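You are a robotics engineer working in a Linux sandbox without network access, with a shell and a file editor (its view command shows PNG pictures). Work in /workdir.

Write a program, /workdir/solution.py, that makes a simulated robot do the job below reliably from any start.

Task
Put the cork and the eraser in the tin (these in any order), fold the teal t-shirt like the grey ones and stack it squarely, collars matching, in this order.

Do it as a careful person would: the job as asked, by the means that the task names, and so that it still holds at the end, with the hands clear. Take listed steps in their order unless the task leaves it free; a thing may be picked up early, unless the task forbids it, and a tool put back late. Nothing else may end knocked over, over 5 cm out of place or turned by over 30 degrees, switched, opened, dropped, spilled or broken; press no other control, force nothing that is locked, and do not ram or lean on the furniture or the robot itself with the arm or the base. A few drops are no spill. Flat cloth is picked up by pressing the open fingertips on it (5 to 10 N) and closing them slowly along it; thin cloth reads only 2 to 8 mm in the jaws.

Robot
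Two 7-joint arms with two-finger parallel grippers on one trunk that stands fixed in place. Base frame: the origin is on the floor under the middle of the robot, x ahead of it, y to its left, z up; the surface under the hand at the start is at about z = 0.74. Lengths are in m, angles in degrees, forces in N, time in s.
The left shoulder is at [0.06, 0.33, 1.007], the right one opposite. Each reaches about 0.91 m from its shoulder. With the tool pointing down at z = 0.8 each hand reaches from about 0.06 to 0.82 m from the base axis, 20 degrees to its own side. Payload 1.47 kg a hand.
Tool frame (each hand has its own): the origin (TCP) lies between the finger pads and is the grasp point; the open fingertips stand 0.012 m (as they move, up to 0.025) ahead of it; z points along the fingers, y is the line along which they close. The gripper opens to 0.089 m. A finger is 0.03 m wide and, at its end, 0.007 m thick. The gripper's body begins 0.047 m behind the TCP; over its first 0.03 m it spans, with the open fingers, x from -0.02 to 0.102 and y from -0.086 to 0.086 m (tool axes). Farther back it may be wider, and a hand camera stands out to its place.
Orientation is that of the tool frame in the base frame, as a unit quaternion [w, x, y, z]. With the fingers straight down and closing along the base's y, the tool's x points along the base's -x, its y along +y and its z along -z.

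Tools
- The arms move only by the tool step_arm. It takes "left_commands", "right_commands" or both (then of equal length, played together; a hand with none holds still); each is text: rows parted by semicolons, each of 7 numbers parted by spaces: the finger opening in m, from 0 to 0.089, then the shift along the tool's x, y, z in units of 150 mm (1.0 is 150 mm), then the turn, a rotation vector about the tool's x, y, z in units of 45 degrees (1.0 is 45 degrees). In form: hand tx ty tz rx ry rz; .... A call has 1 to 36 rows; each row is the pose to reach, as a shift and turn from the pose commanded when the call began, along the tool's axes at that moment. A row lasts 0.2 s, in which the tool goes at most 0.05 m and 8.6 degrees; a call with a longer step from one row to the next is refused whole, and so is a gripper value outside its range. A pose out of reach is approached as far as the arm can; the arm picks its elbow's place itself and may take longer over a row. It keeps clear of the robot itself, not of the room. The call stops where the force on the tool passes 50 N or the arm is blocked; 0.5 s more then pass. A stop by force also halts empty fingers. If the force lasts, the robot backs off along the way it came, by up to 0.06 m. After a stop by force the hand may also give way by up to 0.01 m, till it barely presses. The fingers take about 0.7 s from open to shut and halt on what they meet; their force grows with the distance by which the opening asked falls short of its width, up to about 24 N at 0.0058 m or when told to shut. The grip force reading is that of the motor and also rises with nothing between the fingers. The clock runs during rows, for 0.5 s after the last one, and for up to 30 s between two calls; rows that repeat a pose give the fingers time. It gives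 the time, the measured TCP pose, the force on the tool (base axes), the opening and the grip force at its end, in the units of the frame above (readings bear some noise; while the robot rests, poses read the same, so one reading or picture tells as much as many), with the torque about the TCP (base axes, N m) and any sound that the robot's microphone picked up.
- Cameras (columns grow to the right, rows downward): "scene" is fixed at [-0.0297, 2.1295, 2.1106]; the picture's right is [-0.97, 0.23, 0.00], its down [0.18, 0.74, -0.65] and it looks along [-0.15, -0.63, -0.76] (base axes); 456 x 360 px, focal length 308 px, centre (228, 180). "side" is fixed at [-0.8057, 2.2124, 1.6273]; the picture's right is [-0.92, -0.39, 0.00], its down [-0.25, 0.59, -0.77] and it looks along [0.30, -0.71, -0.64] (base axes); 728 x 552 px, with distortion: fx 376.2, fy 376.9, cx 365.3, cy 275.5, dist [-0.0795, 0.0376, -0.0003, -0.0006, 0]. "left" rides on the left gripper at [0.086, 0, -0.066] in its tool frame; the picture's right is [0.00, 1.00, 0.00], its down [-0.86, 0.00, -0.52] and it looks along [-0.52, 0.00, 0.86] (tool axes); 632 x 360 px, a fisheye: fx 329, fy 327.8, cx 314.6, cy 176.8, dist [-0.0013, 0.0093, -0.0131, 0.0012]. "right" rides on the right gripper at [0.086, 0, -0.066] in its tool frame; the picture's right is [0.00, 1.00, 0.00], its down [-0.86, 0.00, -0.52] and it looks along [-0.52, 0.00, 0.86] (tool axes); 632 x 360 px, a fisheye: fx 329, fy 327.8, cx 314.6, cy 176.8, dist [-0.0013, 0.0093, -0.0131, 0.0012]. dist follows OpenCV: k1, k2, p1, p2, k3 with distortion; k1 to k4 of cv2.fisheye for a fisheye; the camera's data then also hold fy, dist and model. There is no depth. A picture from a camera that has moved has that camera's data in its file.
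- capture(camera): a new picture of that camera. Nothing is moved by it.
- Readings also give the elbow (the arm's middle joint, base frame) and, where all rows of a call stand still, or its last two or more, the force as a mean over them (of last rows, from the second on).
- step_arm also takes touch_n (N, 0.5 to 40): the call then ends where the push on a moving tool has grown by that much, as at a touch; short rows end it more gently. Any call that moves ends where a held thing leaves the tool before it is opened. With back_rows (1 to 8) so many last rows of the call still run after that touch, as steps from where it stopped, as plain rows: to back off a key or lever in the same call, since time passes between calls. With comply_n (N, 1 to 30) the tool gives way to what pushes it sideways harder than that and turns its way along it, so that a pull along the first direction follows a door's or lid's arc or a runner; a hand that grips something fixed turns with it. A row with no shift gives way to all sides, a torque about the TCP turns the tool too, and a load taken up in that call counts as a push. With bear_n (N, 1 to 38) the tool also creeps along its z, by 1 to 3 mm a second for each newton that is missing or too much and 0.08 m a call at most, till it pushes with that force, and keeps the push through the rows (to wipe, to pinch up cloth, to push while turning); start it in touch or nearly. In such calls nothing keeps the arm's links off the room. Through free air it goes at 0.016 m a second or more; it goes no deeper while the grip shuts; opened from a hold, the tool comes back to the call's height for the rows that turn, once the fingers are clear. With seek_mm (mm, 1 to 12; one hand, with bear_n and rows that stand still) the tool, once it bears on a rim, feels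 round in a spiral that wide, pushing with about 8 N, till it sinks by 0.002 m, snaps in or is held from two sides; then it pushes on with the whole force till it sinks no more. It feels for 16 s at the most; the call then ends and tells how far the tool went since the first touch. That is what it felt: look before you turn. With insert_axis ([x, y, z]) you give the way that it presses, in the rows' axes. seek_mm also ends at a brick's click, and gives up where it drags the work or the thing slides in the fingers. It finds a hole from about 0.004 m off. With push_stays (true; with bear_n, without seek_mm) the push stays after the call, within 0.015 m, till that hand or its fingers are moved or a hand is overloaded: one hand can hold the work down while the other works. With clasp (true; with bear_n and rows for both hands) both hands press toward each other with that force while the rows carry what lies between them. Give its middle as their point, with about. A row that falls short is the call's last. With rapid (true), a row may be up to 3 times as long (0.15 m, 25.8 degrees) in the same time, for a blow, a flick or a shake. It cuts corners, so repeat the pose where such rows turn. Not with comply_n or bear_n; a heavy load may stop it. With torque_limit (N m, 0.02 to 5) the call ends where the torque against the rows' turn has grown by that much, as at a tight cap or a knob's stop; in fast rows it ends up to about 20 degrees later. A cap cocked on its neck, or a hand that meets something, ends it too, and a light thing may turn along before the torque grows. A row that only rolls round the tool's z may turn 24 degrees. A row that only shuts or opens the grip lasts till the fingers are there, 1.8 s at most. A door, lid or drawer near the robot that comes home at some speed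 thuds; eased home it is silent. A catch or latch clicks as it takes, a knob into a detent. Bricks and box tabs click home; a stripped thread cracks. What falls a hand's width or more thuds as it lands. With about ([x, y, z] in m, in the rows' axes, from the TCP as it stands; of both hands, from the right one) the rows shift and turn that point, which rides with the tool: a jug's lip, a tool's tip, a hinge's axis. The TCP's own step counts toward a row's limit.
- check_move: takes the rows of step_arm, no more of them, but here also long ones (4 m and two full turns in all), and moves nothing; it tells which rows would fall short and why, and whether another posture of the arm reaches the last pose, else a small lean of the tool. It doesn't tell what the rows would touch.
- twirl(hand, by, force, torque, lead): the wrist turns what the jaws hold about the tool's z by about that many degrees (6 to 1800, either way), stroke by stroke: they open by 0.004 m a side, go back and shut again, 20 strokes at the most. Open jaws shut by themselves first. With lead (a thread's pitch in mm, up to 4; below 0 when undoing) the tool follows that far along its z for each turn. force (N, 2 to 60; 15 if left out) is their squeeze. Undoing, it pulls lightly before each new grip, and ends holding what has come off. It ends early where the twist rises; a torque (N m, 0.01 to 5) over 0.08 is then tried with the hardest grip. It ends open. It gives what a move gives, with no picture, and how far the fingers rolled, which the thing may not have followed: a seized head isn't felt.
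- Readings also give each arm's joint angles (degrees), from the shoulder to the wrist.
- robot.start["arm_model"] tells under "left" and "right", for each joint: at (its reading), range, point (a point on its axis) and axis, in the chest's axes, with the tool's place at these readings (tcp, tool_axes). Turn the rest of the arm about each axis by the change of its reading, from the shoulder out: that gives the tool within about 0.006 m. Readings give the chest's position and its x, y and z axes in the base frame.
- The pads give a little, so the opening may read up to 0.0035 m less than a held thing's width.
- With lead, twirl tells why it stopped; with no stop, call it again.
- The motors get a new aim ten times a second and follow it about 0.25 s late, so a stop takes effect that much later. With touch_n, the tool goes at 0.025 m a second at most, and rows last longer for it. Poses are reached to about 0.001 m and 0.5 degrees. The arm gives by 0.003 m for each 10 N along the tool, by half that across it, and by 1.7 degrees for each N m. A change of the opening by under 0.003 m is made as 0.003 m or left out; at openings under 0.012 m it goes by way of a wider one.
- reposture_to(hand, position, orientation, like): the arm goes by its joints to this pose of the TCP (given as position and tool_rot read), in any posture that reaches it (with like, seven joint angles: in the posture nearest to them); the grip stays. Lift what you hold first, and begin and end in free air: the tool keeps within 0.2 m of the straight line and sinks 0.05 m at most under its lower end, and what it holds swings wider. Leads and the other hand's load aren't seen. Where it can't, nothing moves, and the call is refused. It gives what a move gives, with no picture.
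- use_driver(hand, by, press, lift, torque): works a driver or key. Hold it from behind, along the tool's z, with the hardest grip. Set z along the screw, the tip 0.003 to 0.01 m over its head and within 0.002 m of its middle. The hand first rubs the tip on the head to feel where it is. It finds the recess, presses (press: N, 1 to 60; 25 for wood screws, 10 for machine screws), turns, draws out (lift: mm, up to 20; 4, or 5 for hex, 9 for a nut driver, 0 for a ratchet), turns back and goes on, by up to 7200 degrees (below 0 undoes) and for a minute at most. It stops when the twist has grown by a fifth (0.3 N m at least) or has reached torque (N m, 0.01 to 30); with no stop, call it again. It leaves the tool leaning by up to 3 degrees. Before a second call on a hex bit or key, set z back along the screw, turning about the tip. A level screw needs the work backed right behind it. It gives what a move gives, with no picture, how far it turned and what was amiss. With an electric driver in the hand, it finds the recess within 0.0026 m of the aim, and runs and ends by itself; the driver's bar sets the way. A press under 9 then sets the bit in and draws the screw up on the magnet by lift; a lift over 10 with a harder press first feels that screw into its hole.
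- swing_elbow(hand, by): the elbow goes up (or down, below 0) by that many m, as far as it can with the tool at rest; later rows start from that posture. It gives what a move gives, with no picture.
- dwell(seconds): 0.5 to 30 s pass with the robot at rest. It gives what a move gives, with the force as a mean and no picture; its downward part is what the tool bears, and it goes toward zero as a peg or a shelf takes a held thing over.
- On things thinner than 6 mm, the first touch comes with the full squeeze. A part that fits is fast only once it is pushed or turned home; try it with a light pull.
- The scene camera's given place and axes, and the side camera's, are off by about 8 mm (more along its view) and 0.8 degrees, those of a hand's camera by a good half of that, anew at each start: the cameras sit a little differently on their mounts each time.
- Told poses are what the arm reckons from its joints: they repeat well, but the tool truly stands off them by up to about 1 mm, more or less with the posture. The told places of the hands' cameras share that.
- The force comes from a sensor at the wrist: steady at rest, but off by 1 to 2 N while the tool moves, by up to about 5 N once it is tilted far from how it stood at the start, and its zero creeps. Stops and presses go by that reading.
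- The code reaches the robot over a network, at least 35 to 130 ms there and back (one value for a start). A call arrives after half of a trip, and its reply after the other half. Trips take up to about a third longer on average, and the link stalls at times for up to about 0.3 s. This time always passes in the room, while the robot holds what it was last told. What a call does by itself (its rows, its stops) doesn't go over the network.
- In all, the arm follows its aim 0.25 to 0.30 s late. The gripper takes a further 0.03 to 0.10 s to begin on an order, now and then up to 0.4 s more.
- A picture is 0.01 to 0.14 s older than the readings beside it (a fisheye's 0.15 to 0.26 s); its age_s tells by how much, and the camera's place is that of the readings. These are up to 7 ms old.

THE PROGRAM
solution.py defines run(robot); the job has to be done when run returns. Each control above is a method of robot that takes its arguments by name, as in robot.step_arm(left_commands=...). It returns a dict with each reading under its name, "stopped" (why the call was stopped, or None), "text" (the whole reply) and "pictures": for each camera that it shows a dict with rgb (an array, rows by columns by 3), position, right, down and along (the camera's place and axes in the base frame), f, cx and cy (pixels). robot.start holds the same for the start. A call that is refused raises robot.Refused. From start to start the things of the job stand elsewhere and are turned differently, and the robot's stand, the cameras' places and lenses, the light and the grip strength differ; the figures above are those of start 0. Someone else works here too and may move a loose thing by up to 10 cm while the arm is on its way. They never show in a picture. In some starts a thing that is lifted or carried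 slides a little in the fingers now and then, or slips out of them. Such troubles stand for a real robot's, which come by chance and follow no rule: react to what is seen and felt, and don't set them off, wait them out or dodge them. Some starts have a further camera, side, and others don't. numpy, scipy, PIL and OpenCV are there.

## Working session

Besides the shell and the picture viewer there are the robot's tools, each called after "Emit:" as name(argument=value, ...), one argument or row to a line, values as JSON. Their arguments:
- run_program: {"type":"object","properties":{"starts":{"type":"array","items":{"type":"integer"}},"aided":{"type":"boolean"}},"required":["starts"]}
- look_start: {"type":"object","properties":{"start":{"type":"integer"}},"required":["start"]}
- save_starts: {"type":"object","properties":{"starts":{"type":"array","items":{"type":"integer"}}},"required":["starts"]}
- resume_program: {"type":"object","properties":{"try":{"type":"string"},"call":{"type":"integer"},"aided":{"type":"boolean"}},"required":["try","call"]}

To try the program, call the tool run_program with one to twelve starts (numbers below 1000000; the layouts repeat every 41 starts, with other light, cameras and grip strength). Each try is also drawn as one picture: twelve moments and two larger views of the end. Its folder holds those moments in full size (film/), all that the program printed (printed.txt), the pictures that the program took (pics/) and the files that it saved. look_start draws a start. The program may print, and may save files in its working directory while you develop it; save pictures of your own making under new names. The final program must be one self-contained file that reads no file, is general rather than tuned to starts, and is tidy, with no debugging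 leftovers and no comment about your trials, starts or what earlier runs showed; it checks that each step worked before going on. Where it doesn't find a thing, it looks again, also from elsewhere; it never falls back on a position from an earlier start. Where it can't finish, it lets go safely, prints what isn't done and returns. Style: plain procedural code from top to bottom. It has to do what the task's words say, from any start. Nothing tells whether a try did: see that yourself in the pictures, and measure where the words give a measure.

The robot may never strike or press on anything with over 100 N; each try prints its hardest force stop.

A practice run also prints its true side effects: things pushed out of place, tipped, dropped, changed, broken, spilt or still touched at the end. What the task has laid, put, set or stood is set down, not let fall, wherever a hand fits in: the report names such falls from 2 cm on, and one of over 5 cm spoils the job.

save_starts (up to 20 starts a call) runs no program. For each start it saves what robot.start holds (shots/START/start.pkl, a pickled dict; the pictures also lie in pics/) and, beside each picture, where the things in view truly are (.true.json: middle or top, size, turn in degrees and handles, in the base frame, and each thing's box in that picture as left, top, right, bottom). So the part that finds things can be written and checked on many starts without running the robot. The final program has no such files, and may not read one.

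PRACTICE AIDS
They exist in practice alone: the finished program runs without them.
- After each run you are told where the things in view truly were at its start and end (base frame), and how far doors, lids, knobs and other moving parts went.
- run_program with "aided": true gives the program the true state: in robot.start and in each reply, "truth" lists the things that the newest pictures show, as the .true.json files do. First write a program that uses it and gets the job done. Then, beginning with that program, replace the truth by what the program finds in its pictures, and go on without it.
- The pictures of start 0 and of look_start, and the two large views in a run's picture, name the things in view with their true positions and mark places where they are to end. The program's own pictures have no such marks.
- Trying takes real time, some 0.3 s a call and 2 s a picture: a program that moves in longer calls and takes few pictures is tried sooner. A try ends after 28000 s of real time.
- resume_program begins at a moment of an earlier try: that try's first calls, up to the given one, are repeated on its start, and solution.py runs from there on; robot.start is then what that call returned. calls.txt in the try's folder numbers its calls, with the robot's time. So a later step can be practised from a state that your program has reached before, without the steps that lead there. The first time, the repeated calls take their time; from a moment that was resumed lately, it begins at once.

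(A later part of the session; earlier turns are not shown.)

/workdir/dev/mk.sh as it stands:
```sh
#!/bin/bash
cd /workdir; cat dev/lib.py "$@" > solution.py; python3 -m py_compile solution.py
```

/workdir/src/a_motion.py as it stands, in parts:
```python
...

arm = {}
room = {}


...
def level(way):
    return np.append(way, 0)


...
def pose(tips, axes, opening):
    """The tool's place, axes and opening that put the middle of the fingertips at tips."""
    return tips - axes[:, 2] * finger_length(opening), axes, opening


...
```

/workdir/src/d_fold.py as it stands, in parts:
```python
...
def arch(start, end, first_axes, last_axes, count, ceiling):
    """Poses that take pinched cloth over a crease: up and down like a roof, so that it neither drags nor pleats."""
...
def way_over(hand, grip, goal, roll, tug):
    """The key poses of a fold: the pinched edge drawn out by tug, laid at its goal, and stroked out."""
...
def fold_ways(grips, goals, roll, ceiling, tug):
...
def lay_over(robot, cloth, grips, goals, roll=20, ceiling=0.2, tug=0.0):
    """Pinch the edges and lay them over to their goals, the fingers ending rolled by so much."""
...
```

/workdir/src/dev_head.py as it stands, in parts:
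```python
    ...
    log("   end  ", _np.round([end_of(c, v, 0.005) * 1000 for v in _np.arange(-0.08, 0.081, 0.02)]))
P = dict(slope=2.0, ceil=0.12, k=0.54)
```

```bash
cd /workdir; cat src/d_fold.py src/d_stack.py
```

```text
# ---------------------------------------------------------------- handling cloth

def edge_grip(edge, way, camera, opening, dip=4, clear=0.004, splay=0):
    """A pinch of the cloth's edge: one finger stands clear of it on the mat, the other on the cloth.

    way points from the edge into the cloth and camera to the side for the hand's camera;
    dip lowers the outer finger, and splay leans the hand to its camera's side.
    """
    yaw = heading(way) + (90 if flat(heading(way))[:, 1] @ camera < 0 else -90)
    grip = {"edge": edge, "way": way, "level": down(yaw, -splay), "opening": opening, "depth": opening - clear,
            "open at": edge + (opening / 2 - clear) * way, "shut at": edge + (opening - clear) * way}
    grip["axes"] = rolled(grip, -dip)
    return grip


def rolled(grip, angle):
    """The grip's axes with the fingers swung back toward the edge."""
    return Rotation.from_rotvec(np.cross(UP, level(grip["way"])) * angle, degrees=True).as_matrix() @ grip["level"]


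def approach(grip, height):
    return pose(above(grip["open at"], height), grip["axes"], grip["opening"])


def hover(hand, grip):
    tips = above(grip["open at"], 0.1)
    return pose(tips, leaning(hand, tips, grip["axes"], SIDEWAYS)[0], grip["opening"])


def press(robot, hands, force):
    """Let the hands sink till they bear on what is under them. False if they do not."""
    for _ in range(4):
        play(robot, {hand: [here(hand)] * 6 for hand in hands}, bear_n=force)
        if all(arm[hand]["force"][2] > force - 1.6 for hand in hands):
            status("pressed")  #DEV
            return True
    status("not pressed")  #DEV
    return False


def pinch(robot, grips, thickness):
    """Press the open fingers on the cloth and close them, the inner one staying in its place. True if all hold cloth."""
    if not (move(robot, {hand: [approach(grip, thickness + 0.03)] for hand, grip in grips.items()}, wait=1)
            and move(robot, {hand: [approach(grip, thickness)] for hand, grip in grips.items()}, step=0.015, wait=1)):
        return False
    press(robot, grips, 6)
    closed = np.minimum(np.arange(1, 11) / 8, 1)
    play(robot, {hand: [here(hand, f * level(grip["way"]) * grip["opening"] / 2, (1 - f) * grip["opening"]) for f in closed]
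                 for hand, grip in grips.items()}, bear_n=6)
    status("pinched")  #DEV
    return all(holds(hand) for hand in grips)


def holds(hand):
    return arm[hand]["asked"] == 0 and arm[hand]["width"] > 0.0008


def unpinch(robot, grips):
    """Undo a pinch on the spot, the outer finger spreading the edge out again."""
    move(robot, {hand: [here(hand, 0.003 * UP - level(grip["way"]) * (grip["opening"] - arm[hand]["asked"]) / 2, grip["opening"])]
                 for hand, grip in grips.items()}, wait=2)
    move(robot, {hand: [here(hand, 0.008 * UP)] for hand in grips})
    move(robot, {hand: [here(hand, -0.6 * grip["opening"] * level(grip["way"]))] for hand, grip in grips.items()}, step=0.012)
    rise(robot, grips)


def follow(robot, rows):
    """Carry the cloth along the rows, going on as long as one hand has it. Gives the last row reached."""
    last, done = len(next(iter(rows.values()))) - 1, -1
    for _ in range(3):
        if play(robot, {hand: r[done + 1:] for hand, r in rows.items()}):
            return last
        done = int(np.argmin(sum(np.linalg.norm([row[0] - arm[hand]["place"] for row in r], axis=1) for hand, r in rows.items())))
        if done == last or not any(holds(hand) for hand in rows) or all(holds(hand) for hand in rows):
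            break
    return done


def arch(start, end, first_axes, last_axes, count, ceiling):
    """Poses that take pinched cloth over a crease: up and down like a roof, so that it neither drags nor pleats."""
    span = np.linalg.norm((end - start)[:2])
    turn = Rotation.from_matrix(last_axes @ first_axes.T).as_rotvec()
    poses = []
    for f in np.arange(1, count + 1) / count:
        lift = ((1.1 * f * span) ** -8 + ((P["slope"] if ceiling < 0.19 else 0.8) * (1 - f) * span + 1e-6) ** -8 + ceiling ** -8) ** -0.125
        axes = Rotation.from_rotvec(turn * max(f - 0.3, 0) / 0.7).as_matrix() @ first_axes
        poses.append(pose(start + f * (end - start) + lift * UP, axes, 0))
    return poses


def release(robot, strokes):
    """Open the fingers and stroke the pinched edge out with them."""
    move(robot, {hand: [here(hand, opening=0.026)] for hand in strokes}, wait=2)
    move(robot, {hand: [here(hand, stroke + 0.002 * UP)] for hand, stroke in strokes.items()}, step=0.012)
    move(robot, {hand: [here(hand, 0.03 * UP)] for hand in strokes}, step=0.015)
    rise(robot, strokes)


def way_over(hand, grip, goal, roll, tug):
    """The key poses of a fold: the pinched edge drawn out by tug, laid at its goal, and stroked out."""
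    way = level(grip["way"])
    start, end = above(grip["shut at"], 0.014 if tug else 0.003) - tug * way, goal - grip["depth"] * way
    for angle in (roll, 0):
        axes, lean = leaning(hand, end + STROKE * way, rolled(grip, angle), SIDEWAYS)
        if lean == 0:
            break
    return (start, leaning(hand, start, grip["axes"], SIDEWAYS)[0] if tug else grip["axes"]), (end, axes)


def fold_ways(grips, goals, roll, ceiling, tug):
    ways = {}
    for hand, grip in grips.items():
        (start, first), (end, last) = way_over(hand, grip, goals[hand], roll, tug)
        far = end + STROKE * level(grip["way"])
        ways[hand] = [hover(hand, grip), approach(grip, 0), pose(start, first, 0), *arch(start, end, first, last, 8, ceiling), pose(far, last, 0), pose(far + 0.09 * UP, last, 0)]
    return ways


def lay_over(robot, cloth, grips, goals, roll=20, ceiling=0.2, tug=0.0):
    """Pinch the edges and lay them over to their goals, the fingers ending rolled by so much."""
    for hand in set(HANDS) - set(grips):
        rest(robot, hand)
    get_ready(robot, fold_ways(grips, goals, roll, ceiling, tug))
    if not still_there(snap(robot, max(grips)), cloth):
        return
    if not pinch(robot, grips, cloth["height"] + 0.005):
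        return unpinch(robot, grips)
    keys = {hand: way_over(hand, grip, goals[hand], roll, tug) for hand, grip in grips.items()}
    if tug:
        move(robot, {hand: [pose(*start, 0)] for hand, (start, _) in keys.items()}, step=0.008, turn=3)
        status("tugged")  #DEV
    count = 10 + int(max(np.linalg.norm(end[0] - start[0]) for start, end in keys.values()) / 0.017)
    follow(robot, {hand: arch(tips_of(hand), end, arm[hand]["axes"], axes, count, ceiling) for hand, (_, (end, axes)) in keys.items()})
    status("over")  #DEV
    if tug: snap(robot, "right")  #DEV
    release(robot, {hand: STROKE * level(grip["way"]) for hand, grip in grips.items()})


def slide(robot, stops, height):
    """Press the open right hand on the cloth from this height and slide it; each stop is a place and the turn made by then."""
    path = stops[:1]
    for (start, before), (goal, after) in zip(stops, stops[1:]):
        count = int(abs(after - before) // 60) + int(np.linalg.norm(goal - start) > 0.002 or after != before)
        path += [(start + f * (goal - start), before + f * (after - before)) for f in np.arange(1, count + 1) / max(count, 1)]
    rest(robot, "left")
    options = []
    for yaw in (0, -90, -180, -270):
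        way = [pose(above(xy, height), down(yaw + turn), 0.08) for xy, turn in path]
        way.insert(0, (way[0][0] + 0.09 * UP, *way[0][1:]))
        options.append((plan({"right": way})[0] + 0.01 * (yaw % 180 > 0), way))
    way = min(options, key=lambda option: option[0])[1]
    get_ready(robot, {"right": way})
    move(robot, {"right": [(way[1][0] + 0.02 * UP, *way[1][1:])]}, wait=1)
    move(robot, {"right": way[1:2]}, step=0.01, wait=1)
    if press(robot, ["right"], 4):
        for place, axes, opening in way[2:]:
            move(robot, {"right": [(np.append(place[:2], arm["right"]["place"][2]), axes, opening)]}, step=0.008, turn=5, bear_n=4)
    status("slid")  #DEV
    move(robot, {"right": [here("right", 0.03 * UP)]}, step=0.015)


# ---------------------------------------------------------------- folding the shirt

def measure(robot, xy, lens, *shape):
    """Measure the shirt from right above it, looking from other places too if need be; shape is passed on to cloth_in."""
    for yaw, higher in ((-180, 0), (-180, 0), (-165, 0.04), (-195, 0.08)):
        view = look(robot, xy - [0.015, 0], yaw, min(lens + higher, 0.48))
        rim = cloth_outline([view], 0)
        middle = np.percentile(rim, [1, 99], axis=0).mean(0) if len(rim) else room["middle"]
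        cloth = cloth_in([view], *shape)
        if cloth and np.linalg.norm(middle - xy) < 0.05:
            describe("cloth", cloth)  #DEV
            return cloth
        xy = middle
    raise Stuck("the teal t-shirt does not lie as it should")


def measure_again(robot, shirt, guides):
    return measure(robot, middle_of(shirt), 0.44, 0.004, shirt["yaw"], 0.5, guides)


def fold_sleeve(robot, shirt):
    """Lay the right sleeve onto the back, so that it ends up under its side and cannot turn over later."""
    for _ in range(4):
        u, v = tip_of(shirt, -1)
        if -v < shirt["half"] + 0.04:
            return shirt
        along, left = flat(shirt["yaw"]).T
        grip = edge_grip(at(shirt, u - 0.005, v), left, -along, 0.034, clear=0)
        lay_over(robot, shirt, {"right": grip}, {"right": above(at(shirt, u - 0.005, -2 * (shirt["half"] + 0.012) - v), 0.017)})
        shirt = measure_again(robot, shirt, (-1, 1))
    raise Stuck("the sleeve does not fold in")


def fold_side(robot, shirt, sign, keep):
    """Lay the left (sign 1) or right side over the back, so that the shirt keeps this width."""
    far, near = HANDS[::sign]
    for _ in range(4):
        crease = keep - shirt["half"]
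        along, left = flat(shirt["yaw"]).T
        u, v = np.abs(tip_of(shirt, sign))
        spots = {near: (0.02, side_of(shirt, sign, 0.02), 0.004, 0)}
        if u > 0.55 * shirt["length"] and v > max(spots[near][1], crease) + 0.04:
            spots[far] = (u - 0.005, v, -0.002, -0.012)
        else:
            spots[far] = (0.75 * shirt["length"], side_of(shirt, sign, 0.75 * shirt["length"]), 0.003, 0.002)
        spots = {hand: place for hand, place in spots.items() if place[1] > crease + 0.022}
        if not spots:
            return shirt
        grips = {hand: edge_grip(at(shirt, u, sign * v), -sign * left, -along, min(0.034, v - crease - 0.005), clear=clear) for hand, (u, v, clear, _) in spots.items()}
        goals = {hand: above(at(shirt, u, sign * (2 * crease - v - further)), 0.03 if hand == far and sign < 0 else 0.017) for hand, (u, v, _, further) in spots.items()}
        lay_over(robot, shirt, grips, goals)
        shirt = measure_again(robot, shirt, (-sign,))
    raise Stuck("the t-shirt's side does not fold in")


def fold_collar(robot, strip):
    """Roll the collar's end over onto the hem, and give the bundle.

    The strip is slid into reach for the pinch, and drawn out again so that the hem is clear of the table's edge and of the trunk.
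    """
    full, tug = strip["length"], 0.06
    for _ in range(5):
        along, left = flat(strip["yaw"]).T
        collar = at(strip, strip["length"], 0)[0]
        if collar > 0.724:
            start = at(strip, 0.11, 0)
            strip["origin"] = at(strip, 0.719 - collar, 0)
            slide(robot, [(start, 0), (at(strip, 0.11, 0), 0)], 0.008)
        else:
            crease = strip["length"] - P["k"] * full
            middle = (side_of(strip, 1, full - 0.05) - side_of(strip, -1, full - 0.05)) / 2
            grips, goals = {}, {}
            for hand, sign in zip(HANDS, (1, -1)):
                u = end_of(strip, middle + sign * 0.068) - 0.002
                grips[hand] = edge_grip(at(strip, u, middle + sign * 0.068), -along, sign * left, 0.04, 3, 0.004, 8)
                goals[hand] = above(at(strip, 2 * crease - u + tug, sign * 0.068), 0.026)
            lay_over(robot, strip, grips, goals, 2, P["ceil"], tug)
            cloth = measure(robot, at(strip, 0.1 + tug, 0), 0.36, 0.015, strip["yaw"] + 180, 0.8)
            if cloth["length"] < 0.6 * full:
                return cloth
        strip = measure_again(robot, strip, (-1, 1))
        if strip["length"] < full - 0.03:
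            break
    raise Stuck("the t-shirt does not fold in half")


def fold(robot):
    width = room["pile"]["size"][1] + 0.002
    shirt = measure(robot, middle_of(room["shirt"]), 0.44, 0.0025, room["shirt"]["yaw"])
    room["hem"] = shirt["origin"][0]
    shirt = fold_side(robot, shirt, 1, shirt["half"] + width / 2)
    shirt = fold_sleeve(robot, shirt)
    shirt = fold_side(robot, shirt, -1, width)
    room["strip"] = shirt; checkpoint("strip")  #DEV
    return fold_collar(robot, shirt)


# ---------------------------------------------------------------- stacking

def stage(robot, bundle):
    """Slide the bundle beside the pile, its collar pointing nearly the same way."""
    pile = room["pile"]
    goal, yaw = pile["middle"] + flat(pile["yaw"] - 13)[:, 1] * 0.34, pile["yaw"] - 25
    for _ in range(4):
        start, turn = middle_of(bundle), wrap(yaw - bundle["yaw"])
        if np.linalg.norm(start - goal) < 0.03 and abs(turn) < 9:
            return bundle
        inward = np.maximum(start, [room["hem"] + 0.12, -1])
        slide(robot, [(start, 0), (inward, 0), (goal, turn)], 0.02)
        bundle = measure(robot, goal, 0.34, 0.015, yaw, 0.8)
    raise Stuck("the folded t-shirt does not slide to the pile")


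def haul(bundle, grips, roll, stroke):
    """The hands' ways that lift the bundle over the pile's edge and draw it out on top.

    The left hand leans by roll to reach; the last two poses stroke the pinched edge out and leave it.
    """
    pile = room["pile"]
    turn = pile["yaw"] - bundle["yaw"]
    left = flat(pile["yaw"])[:, 1]
    top = pile["height"] + 0.009
    ways = {}
    for hand, angle, lead, out in (("left", roll, 0.005, stroke), ("right", 32, -0.004, 0.025)):
        grip = grips[hand]
        start, back = grip["shut at"], grip["way"]
        end = pile["middle"] + flat(turn) @ (start - middle_of(bundle)) + lead * left
        axes = rot("z", turn) @ rolled(grip, angle)
        low = 0.014 + np.abs(axes[2, :2]) @ [0.015, 0.011] + max(angle - 45, 0) * 0.0007
        path = ((0.13, 0.09), (0.06, 0.09), (0.012, 0.05), (0, low), (-out, low + 0.008))
        way = [pose(above(start - 0.02 * back, 0.06), grip["axes"], 0), pose(above(start - 0.06 * back, top + 0.055), grip["level"], 0)]
        way += [pose(above(end + v * left, top + over), axes, 0) for v, over in path]
        ways[hand] = way + [(way[-1][0] + 0.03 * UP - 0.04 * axes[:, 2], axes, 0)]
    return ways


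def draw_on(robot, bundle):
    """Pinch the bundle's side with both hands and draw it onto the pile. False if it has not left the mat."""
    along, left = flat(bundle["yaw"]).T
    spots = {"left": (0.032, -along, 17), "right": (bundle["length"] - 0.048, along, 10)}
    grips = {hand: edge_grip(at(bundle, u, -side_of(bundle, -1, u)), left, camera, 0.054, 8, 0.005, splay) for hand, (u, camera, splay) in spots.items()}
    options = []
    for roll, stroke in ((44, 0.02), (49, 0.02), (49, 0.008), (54, 0.008), (58, 0)):
        ways = haul(bundle, grips, roll, stroke)
        whole = {hand: [approach(grips[hand], 0.1), approach(grips[hand], 0), *ways[hand]] for hand in HANDS}
        options.append((plan(whole)[0] + 0.1 * len(options), ways, whole))
    log("haul", [round(option[0], 2) for option in options])  #DEV
    _, ways, whole = min(options, key=lambda option: option[0])
    get_ready(robot, whole)
    if not still_there(snap(robot, "right"), bundle):
        return False
    if not pinch(robot, grips, 0.018):
        unpinch(robot, grips)
        return False
    move(robot, {hand: [here(hand, 0.015 * UP)] for hand in HANDS}, step=0.01)
    rows = spaced({hand: [here(hand), *way[:-2]] for hand, way in ways.items()}, 0.022, 6)
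    follow(robot, {hand: r[1:] for hand, r in rows.items()})
    status("hauled %d" % len(rows["left"])); snap(robot, "right")  #DEV
    move(robot, {hand: [here(hand, 0.007 * UP, 0.03)] for hand in HANDS}, wait=3)
    for way, step in (({hand: way[-2] for hand, way in ways.items()}, 0.01), ({hand: way[-1] for hand, way in ways.items()}, 0.015)):
        move(robot, {hand: [(place, axes, 0.03)] for hand, (place, axes, _) in way.items()}, step=step)
    status("stroked"); snap(robot, "right")  #DEV
    move(robot, {"left": [here("left", (0, 0.3, 0.08))]})
    return True


def on_pile(robot):
    """The bundle as it lies on the pile, and the shift and the turn that would square it."""
    pile = room["pile"]
    for shift in ((0, 0), (0.03, 0.05)):
        bundle = cloth_in([look(robot, pile["middle"] + shift, -270, 0.4, 4)], pile["height"] + 0.024, pile["yaw"], 0.8)
        if bundle:
            describe("stacked", bundle); log("OFF", (middle_of(bundle) - pile["middle"]) @ flat(pile["yaw"]), bundle["yaw"] - pile["yaw"])  #DEV
            return bundle, pile["middle"] - middle_of(bundle), wrap(pile["yaw"] - bundle["yaw"])
    raise Stuck("the folded t-shirt is not on the pile")


def stack(robot, bundle):
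    locate_pile(robot)
    log("pile", room["pile"])  #DEV
    for _ in range(4):
        bundle = stage(robot, bundle)
        room["bundle"] = bundle; checkpoint("staged")  #DEV
        if draw_on(robot, bundle):
            break
        bundle = measure(robot, middle_of(bundle), 0.34, 0.015, bundle["yaw"], 0.8)
    else:
        raise Stuck("the folded t-shirt cannot be pinched")
    checkpoint("drawn")  #DEV
    bundle, shift, turn = on_pile(robot)
    error = np.abs(shift @ flat(room["pile"]["yaw"])).max() + 0.1 * np.radians(abs(turn))
    if error > 0.025 or np.abs([bundle["length"], 2 * bundle["half"]] - room["pile"]["size"]).max() > 0.025:
        raise Stuck("the t-shirt does not lie squarely on the pile")
```

```bash
cd /workdir; cat src/mk.sh; cat src/b_vision.py
```

```text
#!/bin/bash
cd /workdir/src; cat dev_head.py a_motion.py b_vision.py c_tin.py $(ls d_*.py 2>/dev/null) e_run.py "$@" | grep -v '#FINAL' > ../solution.py; python3 -m py_compile ../solution.py

# ---------------------------------------------------------------- cameras

def mounted(picture, fix):
    """The picture with its camera corrected by fix, a shift and a turn in the camera's axes."""
    axes = np.stack([picture["right"], picture["down"], picture["along"]], 1)
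    return dict(picture, eye=picture["position"] + axes @ fix[:3], axes=axes @ Rotation.from_rotvec(fix[3:]).as_matrix())


def bend(view, angle):
    return np.polyval([*view["dist"][::-1], 1], angle * angle)


def project(view, points):
    x, y, z = np.moveaxis((points - view["eye"]) @ view["axes"], -1, 0)
    radius = np.hypot(x, y) + 1e-12
    angle = np.minimum(np.arctan2(radius, z), 1.3)
    scale = angle * bend(view, angle) / radius
    return np.stack([view["cx"] + view["f"] * scale * x, view["cy"] + view["fy"] * scale * y], -1)


def on_level(view, pixels, height):
    """Where the pixels' rays meet the level at this height over the table."""
    a, b = (pixels[..., 0] - view["cx"]) / view["f"], (pixels[..., 1] - view["cy"]) / view["fy"]
    angle = radius = np.hypot(a, b) + 1e-12
    for _ in range(5):
        angle = radius / bend(view, angle)
    ray = np.stack([a * np.sin(angle) / radius, b * np.sin(angle) / radius, np.cos(angle)], -1) @ view["axes"].T
    return view["eye"] + ray * ((TABLE + height - view["eye"][2]) / np.minimum(ray[..., 2], -0.05))[..., None]


def sample(image, pixels):
    return map_coordinates(image, [pixels[..., 1], pixels[..., 0]], order=1)


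def developed(picture):
    """The picture with its tone, the log of its colours; what the dark fingers hide is NaN."""
    colours = cv2.GaussianBlur(picture["rgb"].astype(np.float32), (0, 0), 0.7)
    light = colours.max(2)
    dark = cv2.morphologyEx((light < 0.42 * np.median(light)).astype(np.uint8), cv2.MORPH_OPEN, np.ones((11, 11), np.uint8))
    tone = np.log(colours + 8)
    tone[cv2.dilate(dark, np.ones((9, 9), np.uint8)) > 0] = np.nan
    clear = cv2.erode(1 - dark, np.ones((15, 15), np.uint8), borderValue=0).astype(float)
    return dict(picture, colours=colours, tone=tone, clear=clear)


def snap(robot, hand):
    picture = robot.capture(camera=hand)["pictures"][hand]  #FINAL
    reply = robot.capture(camera=hand); picture = reply["pictures"][hand]; _D["truth"] = reply.get("truth")  #DEV
    dev_save(picture, arm[hand]["fix"])  #DEV
    return mounted(developed(picture), arm[hand]["fix"])


def look(robot, xy, yaw=-180, height=0.4, slant=0):
    """A view of the place from above by the right hand's camera."""
    for slant in range(slant, 50, 8):
        axes = down(yaw, 31 + slant)
        eye = above(xy + flat(yaw)[:, 0] * height * np.tan(np.radians(slant)), height)
        ways = {"right": [(eye - axes @ CAMERA, axes, OPEN)]}
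        if postures("right", ways["right"]):
            break
    rest(robot, "left")
    get_ready(robot, ways)
    if arm["right"]["asked"] < OPEN:
        move(robot, {"right": [here("right", opening=OPEN)]})
    return snap(robot, "right")


def plan_view(view, height, middle, yaw, reach, cell):
    """The view's grey tone laid on a level, rows running along yaw, and the place of each cell."""
    steps = np.arange(-round(reach / cell), round(reach / cell) + 1) * cell
    xy = middle + np.stack(np.meshgrid(steps, steps, indexing="ij"), -1) @ flat(yaw).T
    pixels = project(view, np.dstack([xy, np.full(xy.shape[:2], TABLE + height)])).astype(np.float32)
    return cv2.remap(view["tone"].mean(2), pixels[..., 0], pixels[..., 1], cv2.INTER_LINEAR, borderValue=np.nan), xy


def finger_ends(pictures):
    """The pixels of the open fingers' ends, which are dark in all pictures."""
    light = np.max([picture["rgb"].max(2) for picture in pictures], 0).astype(np.float32)
    ends = []
    for left in (110, 400):
        window = cv2.resize(light[200:300, left:left + 120], None, fx=4, fy=4)
        _, labels, stats, _ = cv2.connectedComponentsWithStats((window < 0.45 * np.median(window[:60])).astype(np.uint8))
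        if len(stats) < 2:
            return None
        finger = labels == 1 + stats[1:, cv2.CC_STAT_AREA].argmax()
        top = np.argmax(finger[:-24].sum(1) > 48)
        across = np.flatnonzero(finger[top + 24])
        if not 75 < len(across) < 125:
            return None
        ends.append([left + across.mean() / 4 - 0.375, 199.5 + top / 4])
    return np.array(ends)


def teal_edge(view):
    """The clearly seen pixels of the teal shirt's edge, and each pixel's distance inside that edge."""
    teal = cv2.resize(view["colours"][..., 1] - view["colours"][..., 0], None, fx=3, fy=3) > 1
    contours = cv2.findContours(teal.astype(np.uint8), cv2.RETR_EXTERNAL, cv2.CHAIN_APPROX_NONE)[0]
    inside = np.zeros(teal.shape, np.uint8)
    edge = np.zeros((0, 2))
    if contours:
        contour = max(contours, key=cv2.contourArea)
        cv2.drawContours(inside, [contour], 0, 1, -1)
        edge = (contour[::4, 0] - 1) / 3
    depth = np.minimum(cv2.distanceTransform(inside, cv2.DIST_L2, 0), 900) - np.minimum(cv2.distanceTransform(1 - inside, cv2.DIST_L2, 0), 900)
    depth = cv2.resize(depth - 0.5 * np.sign(depth), view["clear"].shape[::-1], interpolation=cv2.INTER_AREA) / 3
    return edge[sample(view["clear"], edge) > 0.99], depth


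def calibrate(pictures, place, axes):
    """The camera's error on its mount: the fingers have to show where they are, and the shirt alike in all pictures.

    place and axes are the tool's for the first picture.
    """
    edges = [teal_edge(picture) for picture in pictures]
    ends = finger_ends(pictures)
    fingers = place + np.array([[0.0132, -0.0495, 0.012], [0.0132, 0.0495, 0.012]]) @ axes.T
    pairs = [(i, j) for i in range(len(pictures)) for j in range(len(pictures)) if i != j]
    spread = np.repeat([0.004, 0.007] + [0.0005, 0.0015] * len(pictures), 3)

    def landings(x):
        views = [mounted(picture, x[:6] + own) for picture, own in zip(pictures, x[6:].reshape(-1, 6))]
        return [project(views[j], on_level(views[i], edges[i][0], 0.0025)) for i, j in pairs]

    def misfit(x, used):
        parts = [0.4 * np.arcsinh(sample(edges[j][1], pixels[keep])) for (_, j), pixels, keep in zip(pairs, landings(x), used)]
        if ends is not None:
            parts.append((project(mounted(pictures[0], x[:6]), fingers) - ends).ravel() / 0.7)
        return np.concatenate(parts + [x / spread])

    x = np.zeros(len(spread))
    for reach in (25, 3):
        used = [(sample(pictures[j]["clear"], pixels) > 0.99) & (np.abs(sample(edges[j][1], pixels)) < reach) for (_, j), pixels in zip(pairs, landings(x))]
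        x = least_squares(misfit, x, x_scale=spread, args=(used,)).x
    log("calibrated", x[:3] * 1000, np.degrees(x[3:6]), ends is not None)  #DEV
    return x[:6]


# ---------------------------------------------------------------- finding things

def hues(view):
    """How red and how yellow each pixel is."""
    return view["tone"][..., :2] - view["tone"][..., 1:]


def mat_hue(views):
    """The hue of the mat, from a band round the shirt."""
    bands = [hues(view)[np.abs(teal_edge(view)[1] + 14) < 8] for view in views]
    return np.nanmedian(np.concatenate(bands), axis=0)


def spot(views, name, near=None):
    """The middle and the long way of the cork or the eraser: close to near, or else on the mat. None if it is not seen."""
    best = None
    for view in views:
        red, yellow = np.moveaxis(np.nan_to_num(hues(view) - room["mat"], nan=-1), -1, 0)
        if name == "cork":
            tint, height = np.where(red > -0.03, yellow / 0.37, 0), 0.018
        else:
            tint, height = np.where((red > 0.06) & (yellow < 0), (red - yellow) / 0.45, 0), 0.009
        mask = cv2.morphologyEx((tint > 0.55).astype(np.uint8), cv2.MORPH_OPEN, np.ones((5, 5), np.uint8))
        like_mat = ((np.abs(red) < 0.07) & (np.abs(yellow) < 0.12)).astype(float)
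        for contour in cv2.findContours(mask, cv2.RETR_EXTERNAL, cv2.CHAIN_APPROX_NONE)[0]:
            pixels = contour[:, 0].astype(float)
            rim = on_level(view, pixels, height)[:, :2].astype(np.float32)
            middle, size, angle = cv2.minAreaRect(rim)
            strong = np.median(sample(tint, (pixels + pixels.mean(0)) / 2)) > 0.7
            if not (strong and 0.015 < min(size) < 0.042 and max(size) < 0.075 and cv2.contourArea(rim) > 3.5e-4):
                continue
            ring = project(view, above(middle, 0) + [rot("z", a)[:, 0] * 0.04 for a in range(0, 360, 15)])
            rank = sample(like_mat, ring).mean()
            if near is not None:
                rank += max(1.5 - np.linalg.norm(middle - near) / 0.11, 0)
            if rank > (best["rank"] if best else 0.35):
                best = {"middle": np.array(middle), "yaw": angle + 90 * (size[1] > size[0]), "rank": rank}
    return best


def find_tin(view, near, reach):
    """The middle and the long way of the tin, by the four straight edges of its rim. None if it is not seen."""
    cell, (a, b), best = 0.003, (27, 16), None
    for yaw in range(0, 180, 4):
        grey, xy = plan_view(view, 0.02, near, yaw, reach + 0.09, cell)
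        along, across = (slope / np.hypot(slope, 0.08) for slope in np.nan_to_num(np.gradient(grey)))
        ends = cv2.dilate(np.abs(cv2.blur(along, (int(1.6 * b), 1))), np.ones((3, 1), np.uint8))
        sides = cv2.dilate(np.abs(cv2.blur(across, (1, int(1.6 * a)))), np.ones((1, 3), np.uint8))
        score = (ends[:-2 * a, b:-b] * ends[2 * a:, b:-b] * sides[a:-a, :-2 * b] * sides[a:-a, 2 * b:]) ** 0.25
        i, j = np.unravel_index(score.argmax(), score.shape)
        if score[i, j] > (best["score"] if best else 0.6):
            best = {"middle": xy[i + a, j + b], "yaw": yaw, "score": score[i, j]}
    return best


def folded_outline(length, width):
    """Points round a folded t-shirt and round its collar, and at each the way to the darker side."""
    half = [(-0.5, 0), (-0.5, -0.38), (-0.43, -0.48), (0.39, -0.5), (0.44, -0.33), (0.28, -0.27), (0.2, -0.17), (0.16, -0.06)]
    corners = np.array(half + [(u, -v) for u, v in half[::-1]]) * [length, width]
    points, ways = [], []
    for i, (a, b) in enumerate(zip(corners[:-1], corners[1:])):
        side = np.linalg.norm(b - a)
        count = int(side / (0.0015 if 4 <= i <= 10 else 0.003))
        points += list(np.linspace(a, b, count, endpoint=False))
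        ways += [np.array([b[1] - a[1], a[0] - b[0]]) / side] * count
    return np.array(points), np.array(ways)


def find_pile(views, near, reach, size):
    """The top shirt of the pile: its middle, the way to its collar, its size and its height. None if it is not seen.

    size is a first guess; the height takes two views.
    """
    points, ways = folded_outline(*size)
    cell = 0.003
    border = int(size[0] / 2 / cell) + 3
    kernel = np.zeros((2 * border + 1, 2 * border + 1, 2), np.float32)
    np.add.at(kernel, tuple((np.round(points / cell).astype(int) + border).T), -ways)
    guesses = []
    for yaw in range(-180, 180, 5):
        score = 0
        for view in views:
            grey, xy = plan_view(view, 0.035, near, yaw, reach + 0.12, cell)
            slopes = np.nan_to_num(np.gradient(grey))
            slopes /= np.sqrt((slopes ** 2).sum(0) + 0.012 ** 2)
            score = score + cv2.filter2D(slopes[0], -1, kernel[..., 0]) + cv2.filter2D(slopes[1], -1, kernel[..., 1])
        guesses.append((score.max(), *xy[np.unravel_index(score.argmax(), score.shape)], yaw))
    greys = [view["tone"].mean(2) for view in views]
    unit = np.array([0.004, 0.004, 2, 0.005, 0.03, 0.03])

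    def misfit(x, start):
        px, py, yaw, height, *scale = start + x * unit
        match = 0
        for view, grey in zip(views, greys):
            rims = (np.c_[(points * scale + off * ways) @ flat(yaw).T + [px, py], np.full(len(points), TABLE + height)] for off in (-0.0025, 0.0025))
            light, dark = (sample(grey, project(view, rim)) for rim in rims)
            match += np.tanh(np.nan_to_num(light - dark) / 0.1).mean()
        return 0.002 * (x[3:] ** 2).sum() - match / len(views)

    best = None
    for _, *guess in sorted(guesses)[-5:]:
        start = np.array([*guess, 0.035, 1, 1])
        fit = minimize(misfit, np.zeros(6), (start,), "Nelder-Mead", options={"initial_simplex": np.vstack([np.zeros(6), np.eye(6)]), "xatol": 0.03})
        if -fit.fun > (best["score"] if best else 0.45):
            px, py, yaw, height, *scale = start + fit.x * unit
            best = {"middle": np.array([px, py]), "yaw": wrap(yaw), "height": height, "size": np.multiply(scale, size), "score": -fit.fun}
    return best


def find_wall(views, pile):
    """The y of the wall: just behind the table's long edge beyond the pile, else just behind the pile."""
    corner = pile["middle"][1] - np.abs(flat(pile["yaw"])[1]) @ pile["size"] / 2
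    edge = 0
    for view in views:
        grey, xy = plan_view(view, 0, np.array([pile["middle"][0] + 0.1, corner]), 0, 0.22, 0.002)
        edge = edge + np.median(np.abs(np.nan_to_num(np.gradient(grey, axis=1))), axis=0) / len(views)
    edge[(xy[0, :, 1] > corner - 0.01) | (xy[0, :, 1] < corner - 0.13)] = 0
    return xy[0, edge.argmax(), 1] - 0.012 if edge.max() > 0.008 else corner - 0.02


def cloth_outline(views, height):
    return np.concatenate([on_level(view, teal_edge(view)[0], height)[:, :2] for view in views])


def cloth_in(views, height, yaw=0.0, straight=0.5, guides=(-1, 1)):
    """The shirt as it lies, in a frame from the middle of its rear end along roughly yaw. None if it is not seen.

    straight is the part of its length, from the rear, whose sides are straight; guides are the sides that set the yaw.
    """
    rim = cloth_outline(views, height)
    if len(rim) < 200:
        return None
    for _ in range(3):
        u, v = (rim @ flat(yaw)).T
        rear, front = np.percentile(u, [2, 99.5])
        body = (u > rear + 0.03) & (u < rear + straight * (front - rear))
        middle = np.percentile(v[body], [5, 95]).mean() if body.any() else 0
        sides = {sign: body & (sign * (v - middle) > 0.04) for sign in (-1, 1)}
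        if min(side.sum() for side in sides.values()) < 15:
            return None
        right, left = (np.median(v[side]) for side in sides.values())
        origin = flat(yaw) @ [np.median(u[u < rear + 0.01]), (left + right) / 2]
        yaw += np.mean([heading([1, np.polyfit(u[sides[sign]], v[sides[sign]], 1)[0]]) for sign in guides])
    own = (rim - origin) @ flat(yaw)
    return {"origin": origin, "yaw": yaw, "length": np.percentile(own[:, 0], 99.5), "half": (left - right) / 2, "rim": own, "height": height}


def at(cloth, u, v):
    return cloth["origin"] + flat(cloth["yaw"]) @ [u, v]


def middle_of(cloth):
    return at(cloth, cloth["length"] / 2, 0)


def side_of(cloth, sign, u, reach=0.015):
    """How far out the cloth's edge lies on that side, around u."""
    rim = cloth["rim"]
    near = sign * rim[np.abs(rim[:, 0] - u) < reach, 1]
    return np.percentile(near[near > 0], 90) if (near > 0).any() else cloth["half"]


def end_of(cloth, v, reach=0.015):
    """How far the cloth's front end lies along it, around v."""
    rim = cloth["rim"]
    near = rim[(np.abs(rim[:, 1] - v) < reach) & (rim[:, 0] > 0.6 * cloth["length"]), 0]
    return np.percentile(near, 90) if len(near) else cloth["length"]


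def tip_of(cloth, sign):
    """The outermost point on that side."""
    return cloth["rim"][np.argsort(-sign * cloth["rim"][:, 1])[:3]].mean(0)


def still_there(view, cloth):
    """Whether the view shows the cloth's edge where it was measured."""
    seen = (cloth_outline([view], cloth["height"]) - cloth["origin"]) @ flat(cloth["yaw"])
    seen = seen[np.linalg.norm(at(cloth, 0, 0) + seen @ flat(cloth["yaw"]).T - view["eye"][:2], axis=1) < 0.2]
    gaps = np.linalg.norm(seen[:, None] - cloth["rim"], axis=2).min(1)
    log("still there?", len(seen), np.percentile(gaps, [50, 75, 90]) if len(seen) else None)  #DEV
    return len(seen) > 20 and np.median(gaps) < 0.008
```

```bash
cd /workdir; cat src/c_tin.py; cat dev/sl.py; cat dev/cf.sh; cat dev/mp.py; ls runs | tail -8
```

```text
# ---------------------------------------------------------------- looking round

def survey(robot):
    """Calibrate the hands' cameras, find the pile and the wall, and give the views taken."""
    first = {hand: developed(robot.start["pictures"][hand]) for hand in HANDS}
    place, axes = arm["right"]["place"], arm["right"]["axes"]
    arm["left"]["fix"] = calibrate([first["left"]], arm["left"]["place"], arm["left"]["axes"])
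    arm["right"]["fix"] = calibrate([first["right"]], place, axes)
    centres, radii = balls("right", arm["right"]["joints"][None])
    room["wall"] = (centres[0, :, 1] - radii).min()
    move(robot, {"left": [(REST["left"], arm["left"]["axes"], OPEN)]})

    views = [first["right"], look(robot, np.array([0.47, 0.22]), -90, 0.42, 8), look(robot, np.array([0.51, 0.03]), -180, 0.45)]
    rim = cloth_outline(views[1:], 0)
    if len(rim) < 300:
        raise Stuck("the teal t-shirt is not in sight")
    room["middle"] = np.percentile(rim, [1, 99], axis=0).mean(0)
    views.append(look(robot, room["middle"] + [0.02, -0.37], -270, 0.42, 8))
    arm["right"]["fix"] = calibrate(views, place, axes)
    views = [mounted(view, arm["right"]["fix"]) for view in views]
    room["mat"] = mat_hue(views)

    room["shirt"] = cloth_in(views[1:], 0.0025) or measure(robot, room["middle"], 0.44, 0.0025)
    guess = np.array([0.495 * room["shirt"]["length"], 1.1 * room["shirt"]["half"]])
    rough = find_pile(views[-1:], room["middle"] + [-0.03, -0.42], 0.2, guess)
    room["pile"] = rough or {"middle": room["middle"] + [-0.05, -0.42], "size": guess}
    views += locate_pile(robot)
    room["wall"] = find_wall(views[-3:], room["pile"])
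    room["tin"] = find_tin(views[-1], room["middle"] + [0.15, -0.35], 0.25) or find_tin(views[-3], room["middle"] + [0.15, -0.35], 0.25)
    log("survey", room["middle"], room["wall"], room["pile"], room["tin"])  #DEV
    return views


def locate_pile(robot):
    """Measure the pile from two places above it, and give the two views."""
    near, size = room["pile"]["middle"], room["pile"]["size"]
    for shift in ((0, 0), (0, 0), (0.12, 0.04), (-0.08, 0.04)):
        views = [look(robot, near + shift + [along, 0], -270, 0.34, 8) for along in (-0.03, 0.07)]
        pile = find_pile(views, near, 0.18, size)
        if pile:
            seen_whole = np.abs(pile["middle"] - near - shift).max() < 0.05
            near = pile["middle"]
            if seen_whole:
                room["pile"] = pile
                return views
    raise Stuck("the pile of grey shirts is not in sight")


def locate_tin(robot):
    """Find the tin from above, and give the view."""
    near = room["tin"]["middle"] if room["tin"] else room["middle"] + [0.2, -0.35]
    for shift, yaw, height in (((0, 0.01), -180, 0.3), ((-0.04, 0.04), -270, 0.42), ((0, 0.2), -180, 0.42), ((-0.2, 0.1), -270, 0.42)):
        view = look(robot, near + shift, yaw, height, 8)
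        room["tin"] = find_tin(view, near + shift, 0.2)
        if room["tin"]:
            log("tin", room["tin"])  #DEV
            return view
    raise Stuck("the tin is not in sight")


def search(robot, name, near):
    """Look for the cork or the eraser, first where it was and then all round the shirt."""
    round_shirt = [((-0.05, -0.28), -270), ((-0.05, 0.27), -90), ((-0.08, 0), -180), ((-0.05, -0.12), -90), ((0.17, -0.3), -180), ((0.17, 0.1), -180)]
    places = [] if near is None else [(near, -180), (near, -90)]
    for xy, yaw in places + [(room["middle"] + shift, yaw) for shift, yaw in round_shirt]:
        thing = spot([look(robot, np.maximum(xy, [0.3, room["wall"] + 0.2]), yaw, 0.38)], name, near)
        if thing:
            return thing
    raise Stuck(f"the {name} is not in sight")


# ---------------------------------------------------------------- the cork and the eraser

def grip_for(hand, name, thing, goal):
    """How to take the thing and how to set it down at goal, with the same lean so that it lands as it stood."""
    def lean(xy, yaw):
        return leaning(hand, above(xy, 0.05), down(yaw), down(yaw)[:, 1])[1]

    def outward(xy):
        return heading(shoulder(hand) - above(xy, 0))

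    start = outward(thing["middle"])
    if name == "cork":
        choices = [(start, 0.06, 0)]
    else:
        choices = [(start + wrap(thing["yaw"] + turn - start, 180), opening, cost) for turn, opening, cost in ((0, 0.055, 0), (90, 0.07, 20))]
    yaw, opening, _ = min(choices, key=lambda choice: lean(thing["middle"], choice[0]) + choice[2])
    pitch = max(lean(thing["middle"], yaw), lean(goal, outward(goal)))
    height = (0.012 if name == "cork" else 0.005) + 0.015 * np.sin(np.radians(pitch))
    return {"take": down(yaw, pitch), "put": down(outward(goal), pitch), "pitch": pitch, "opening": opening, "height": height}


def set_down(robot, hand, xy, height):
    """Lower the held thing till it stands, and let go. False, still holding it, if it meets something higher up."""
    axes = arm[hand]["axes"]
    if move(robot, {hand: [pose(above(xy, height + 0.008), axes, 0)]}, step=0.004, touch_n=3):
        move(robot, {hand: [pose(above(xy, height - 0.008), axes, 0)]}, step=0.002, touch_n=2.5)
    log("set down at %.4f" % (tips_of(hand)[2] - TABLE - height))  #DEV
    if tips_of(hand)[2] > TABLE + height + 0.013 and arm[hand]["width"] > 0.012:
        move(robot, {hand: [here(hand, 0.02 * UP)]})
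        return False
    move(robot, {hand: [here(hand, opening=arm[hand]["width"] + 0.014)]}, wait=1)
    move(robot, {hand: [here(hand, 0.03 * UP)]}, step=0.015)
    return True


def carry(robot, name, thing, goal):
    """One try at bringing the thing to goal; the left hand brings over what the right one cannot reach.

    Gives the place to look for the thing afterwards, and whether it was set down there.
    """
    hand, floor = "right", 0.004
    if grip_for(hand, name, thing, goal)["pitch"] > 33:
        hand, floor, goal = "left", 0.0, room["middle"] + [-0.12, -0.21]
    pile = room["pile"]["middle"]
    for _ in range(4):
        grip, xy = grip_for(hand, name, thing, goal), thing["middle"]
        waiting = pose(above(xy, 0.11), grip["take"], grip["opening"])
        taking = pose(above(xy, grip["height"]), grip["take"], 0.03)[:2] + (grip["opening"],)
        past_pile = [min(goal[0], pile[0] + 0.17), max(goal[1], pile[1] + 0.17, min(xy[1], pile[1] + 0.3))]
        way = [pose(above(point, grip["height"] + 0.042), grip[turn], 0) for point, turn in ((xy, "take"), (past_pile, "put"), (goal, "put"))]
        get_ready(robot, {hand: [waiting, taking, *way]})
        move(robot, {hand: [waiting]}, wait=2)
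        thing = spot([snap(robot, hand)], name, xy)
        log("hover", name, xy, thing, "pitch", grip["pitch"], "opening", grip["opening"])  #DEV
        if thing is None:
            return xy, False
        if np.linalg.norm(thing["middle"] - xy) < 0.015:
            break
    else:
        return thing["middle"], False

    shift = level(thing["middle"] - xy)
    xy = thing["middle"]
    taking, way[0] = ((place + shift, axes, opening) for place, axes, opening in (taking, way[0]))
    move(robot, {hand: [(taking[0] + 0.04 * UP, *taking[1:])]})
    thing = spot([snap(robot, hand)], name, xy)
    log("low", thing)  #DEV
    if thing and np.linalg.norm(thing["middle"] - xy) > 0.012:
        return thing["middle"], False
    if not move(robot, {hand: [taking]}, step=0.005, touch_n=4):
        return xy, False
    move(robot, {hand: [here(hand, opening=0)]})
    log("gripped %.4f" % arm[hand]["width"])  #DEV
    if arm[hand]["width"] < 0.012:
        move(robot, {hand: [here(hand, opening=grip["opening"])]})
        return xy, False

    move(robot, {hand: way}, step=0.03)
    if arm[hand]["width"] < 0.012:
        return tips_of(hand)[:2], False
    if np.linalg.norm(tips_of(hand)[:2] - goal) < 0.01 and set_down(robot, hand, goal, grip["height"] + floor):
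        return goal, hand == "right"
    move(robot, {hand: way[1::-1]}, step=0.03)
    if not set_down(robot, hand, xy, grip["height"] + 0.004):
        raise Stuck(f"there is no free place for the {name}")
    return xy, False


def in_tin(thing):
    offset = (thing["middle"] - room["tin"]["middle"]) @ flat(room["tin"]["yaw"])
    return abs(offset[0]) < 0.078 and abs(offset[1]) < 0.043


def stow(robot, name, other, views):
    """Put the thing into the tin, at the end that the other one leaves free, and see that it lies there."""
    thing = spot(views, name) or search(robot, name, None)
    view = room.pop("tin view", None) or locate_tin(robot)
    for _ in range(8):
        middle, along = room["tin"]["middle"], flat(room["tin"]["yaw"])[:, 0]
        taken = spot([view], other, middle)
        side = -np.sign((taken["middle"] - middle) @ along) if taken and in_tin(taken) else -np.sign(along[1] + 1e-6)
        near, delivered = carry(robot, name, thing, middle + 0.034 * side * along)
        view = locate_tin(robot)
        thing = spot([view], name, near if not delivered else room["tin"]["middle"])
        log("after carry", name, delivered, thing)  #DEV
        if thing and in_tin(thing):
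            room["tin view"] = view
            return
        thing = search(robot, name, near)
    raise Stuck(f"the {name} did not get into the tin")

import sys,re
# sl.py run from_tag : short log
L=open(sys.argv[1]+'/log.txt').read().split('\n'); on=len(sys.argv)<3; out=[]
for l in L:
    if not on and sys.argv[2] in l: on=True
    if not on: continue
    if ' plan ' in l and re.search(r"\] 0\.0\d gap",l): continue
    if '   left ' in l or '   end ' in l or 'still there' in l: continue
    l=re.sub(r"\| l tip=\[0\.(3|29)\d* +0\.4[12]\d* +0\.28\d* *\] F=\[[^\]]*\] w=\S+ ","",l)
    if 'picture v' in l: out.append(l[:6]+l[-4:]); continue
    if '   truth {' in l:
        m=eval(l[l.index('{'):]); out[-1]+=' teal %s top %s'%(m['centre'][:2],m['top_z']); continue
    if 'truth grey' in l: out[-1]+=' grey '+l.split('grey')[1]; continue
    out.append(re.sub(' +',' ',l)[:210])
print('\n'.join(out))
#!/bin/bash
cd /workdir; R=$(ls -d runs/* | tail -1); grep -A40 "tugged" $R/log.txt | grep -v "plan\|grey\|picture" | cut -c1-200 | sed 's/  */ /g'; python3 dev/mp.py 3 0.9 $(ls $R/v*.pkl | tail -3)
import sys,cv2,pickle,numpy as np
cols=int(sys.argv[1]); sc=float(sys.argv[2])
ims=[cv2.resize(pickle.load(open(f,'rb'))['pic']['rgb'],None,fx=sc,fy=sc,interpolation=cv2.INTER_CUBIC) for f in sys.argv[3:]]
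while len(ims)%cols: ims.append(ims[0]*0)
cv2.imwrite('/workdir/dev/m.jpg',cv2.convertScaleAbs(np.vstack([np.hstack(ims[i:i+cols]) for i in range(0,len(ims),cols)])[:,:,::-1],alpha=1.3))
036_start7
037_start11
037_start15
037_start19
037_start4
038_start11
039_start11
040_start7
```

```bash
cd /workdir/src; python3 - <<'E'
import re
s=open('d_fold.py').read()
s=s.replace('''def arch(start, end, first_axes, last_axes, count, ceiling):''','''def arch(start, end, first_axes, last_axes, count, style):''')
s=s.replace('''((P["slope"] if ceiling < 0.19 else 0.8) * (1 - f) * span + 1e-6) ** -8 + ceiling ** -8)''','''(style["fall"] * (1 - f) * span + 1e-6) ** -8 + style["ceiling"] ** -8)''')
s=s.replace('''def way_over(hand, grip, goal, roll, tug):
    """The key poses of a fold: the pinched edge drawn out by tug, laid at its goal, and stroked out."""
    way = level(grip["way"])
''','''def way_over(hand, grip, goal, style):
    """The fingertips' place and axes where a fold begins, after any tug, and where it ends."""
    way, tug = level(grip["way"]), style["tug"]
''')
s=s.replace("for angle in (roll, 0):",'for angle in (style["roll"], 0):')
s=s.replace("def fold_ways(grips, goals, roll, ceiling, tug):","def fold_ways(grips, goals, style):")
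s=s.replace("way_over(hand, grip, goals[hand], roll, tug)","way_over(hand, grip, goals[hand], style)")
s=s.replace("*arch(start, end, first, last, 8, ceiling), pose(far, last, 0)","*arch(start, end, first, last, 8, style),\n                      pose(far, last, 0)")
s=s.replace('''def lay_over(robot, cloth, grips, goals, roll=20, ceiling=0.2, tug=0.0):
    """Pinch the edges and lay them over to their goals, the fingers ending rolled by so much."""''','''def lay_over(robot, cloth, grips, goals, style):
    """Pinch the edges and lay them over to their goals."""''')
s=s.replace("fold_ways(grips, goals, roll, ceiling, tug))","fold_ways(grips, goals, style))")
s=s.replace("    if tug:\n",'    if style["tug"]:\n').replace("    if tug: snap",'    if style["tug"]: snap')
s=s.replace("axes, count, ceiling) for hand","axes, count, style) for hand")
open('d_fold.py','w').write(s)
s=open('d_stack.py').read()
s=s.replace("- v), 0.017)})","- v), 0.017)}, SIDE_FOLD)")
s=s.replace("lay_over(robot, shirt, grips, goals)","lay_over(robot, shirt, grips, goals, SIDE_FOLD)")
s=s.replace('full, tug = strip["length"], 0.06','full, tug = strip["length"], END_FOLD["tug"]')
s=s.replace('P["k"] * full','0.525 * full').replace('lay_over(robot, strip, grips, goals, 2, P["ceil"], tug)','lay_over(robot, strip, grips, goals, END_FOLD)')
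open('d_stack.py','w').write(s)
s=open('a_motion.py').read()
s=s.replace('''
arm = {}
''','''
# How an edge is laid over: first drawn out by tug, lifted to ceiling at most, lowered at the slope fall, the fingers ending rolled by roll.
SIDE_FOLD = {"tug": 0.0, "ceiling": 0.2, "fall": 0.8, "roll": 20}
END_FOLD = {"tug": 0.06, "ceiling": 0.12, "fall": 2.0, "roll": 2}

arm = {}
''')
open('a_motion.py','w').write(s)
s=open('dev_head.py').read()
s=s.replace('P = dict(slope=2.0, ceil=0.12, k=0.54)\n','')
open('dev_head.py','w').write(s)
E
grep -n 'P\[' *.py | grep -v '^x'
cat > final.sh <<'E'
#!/bin/bash
cd /workdir/src; cat a_motion.py b_vision.py c_tin.py d_fold.py d_stack.py e_run.py | grep -v '#DEV' | sed 's/  #FINAL//' > ../solution.py; python3 -m py_compile ../solution.py; wc -l ../solution.py
E
chmod +x final.sh; ./mk.sh
```

```text
(no output)
```

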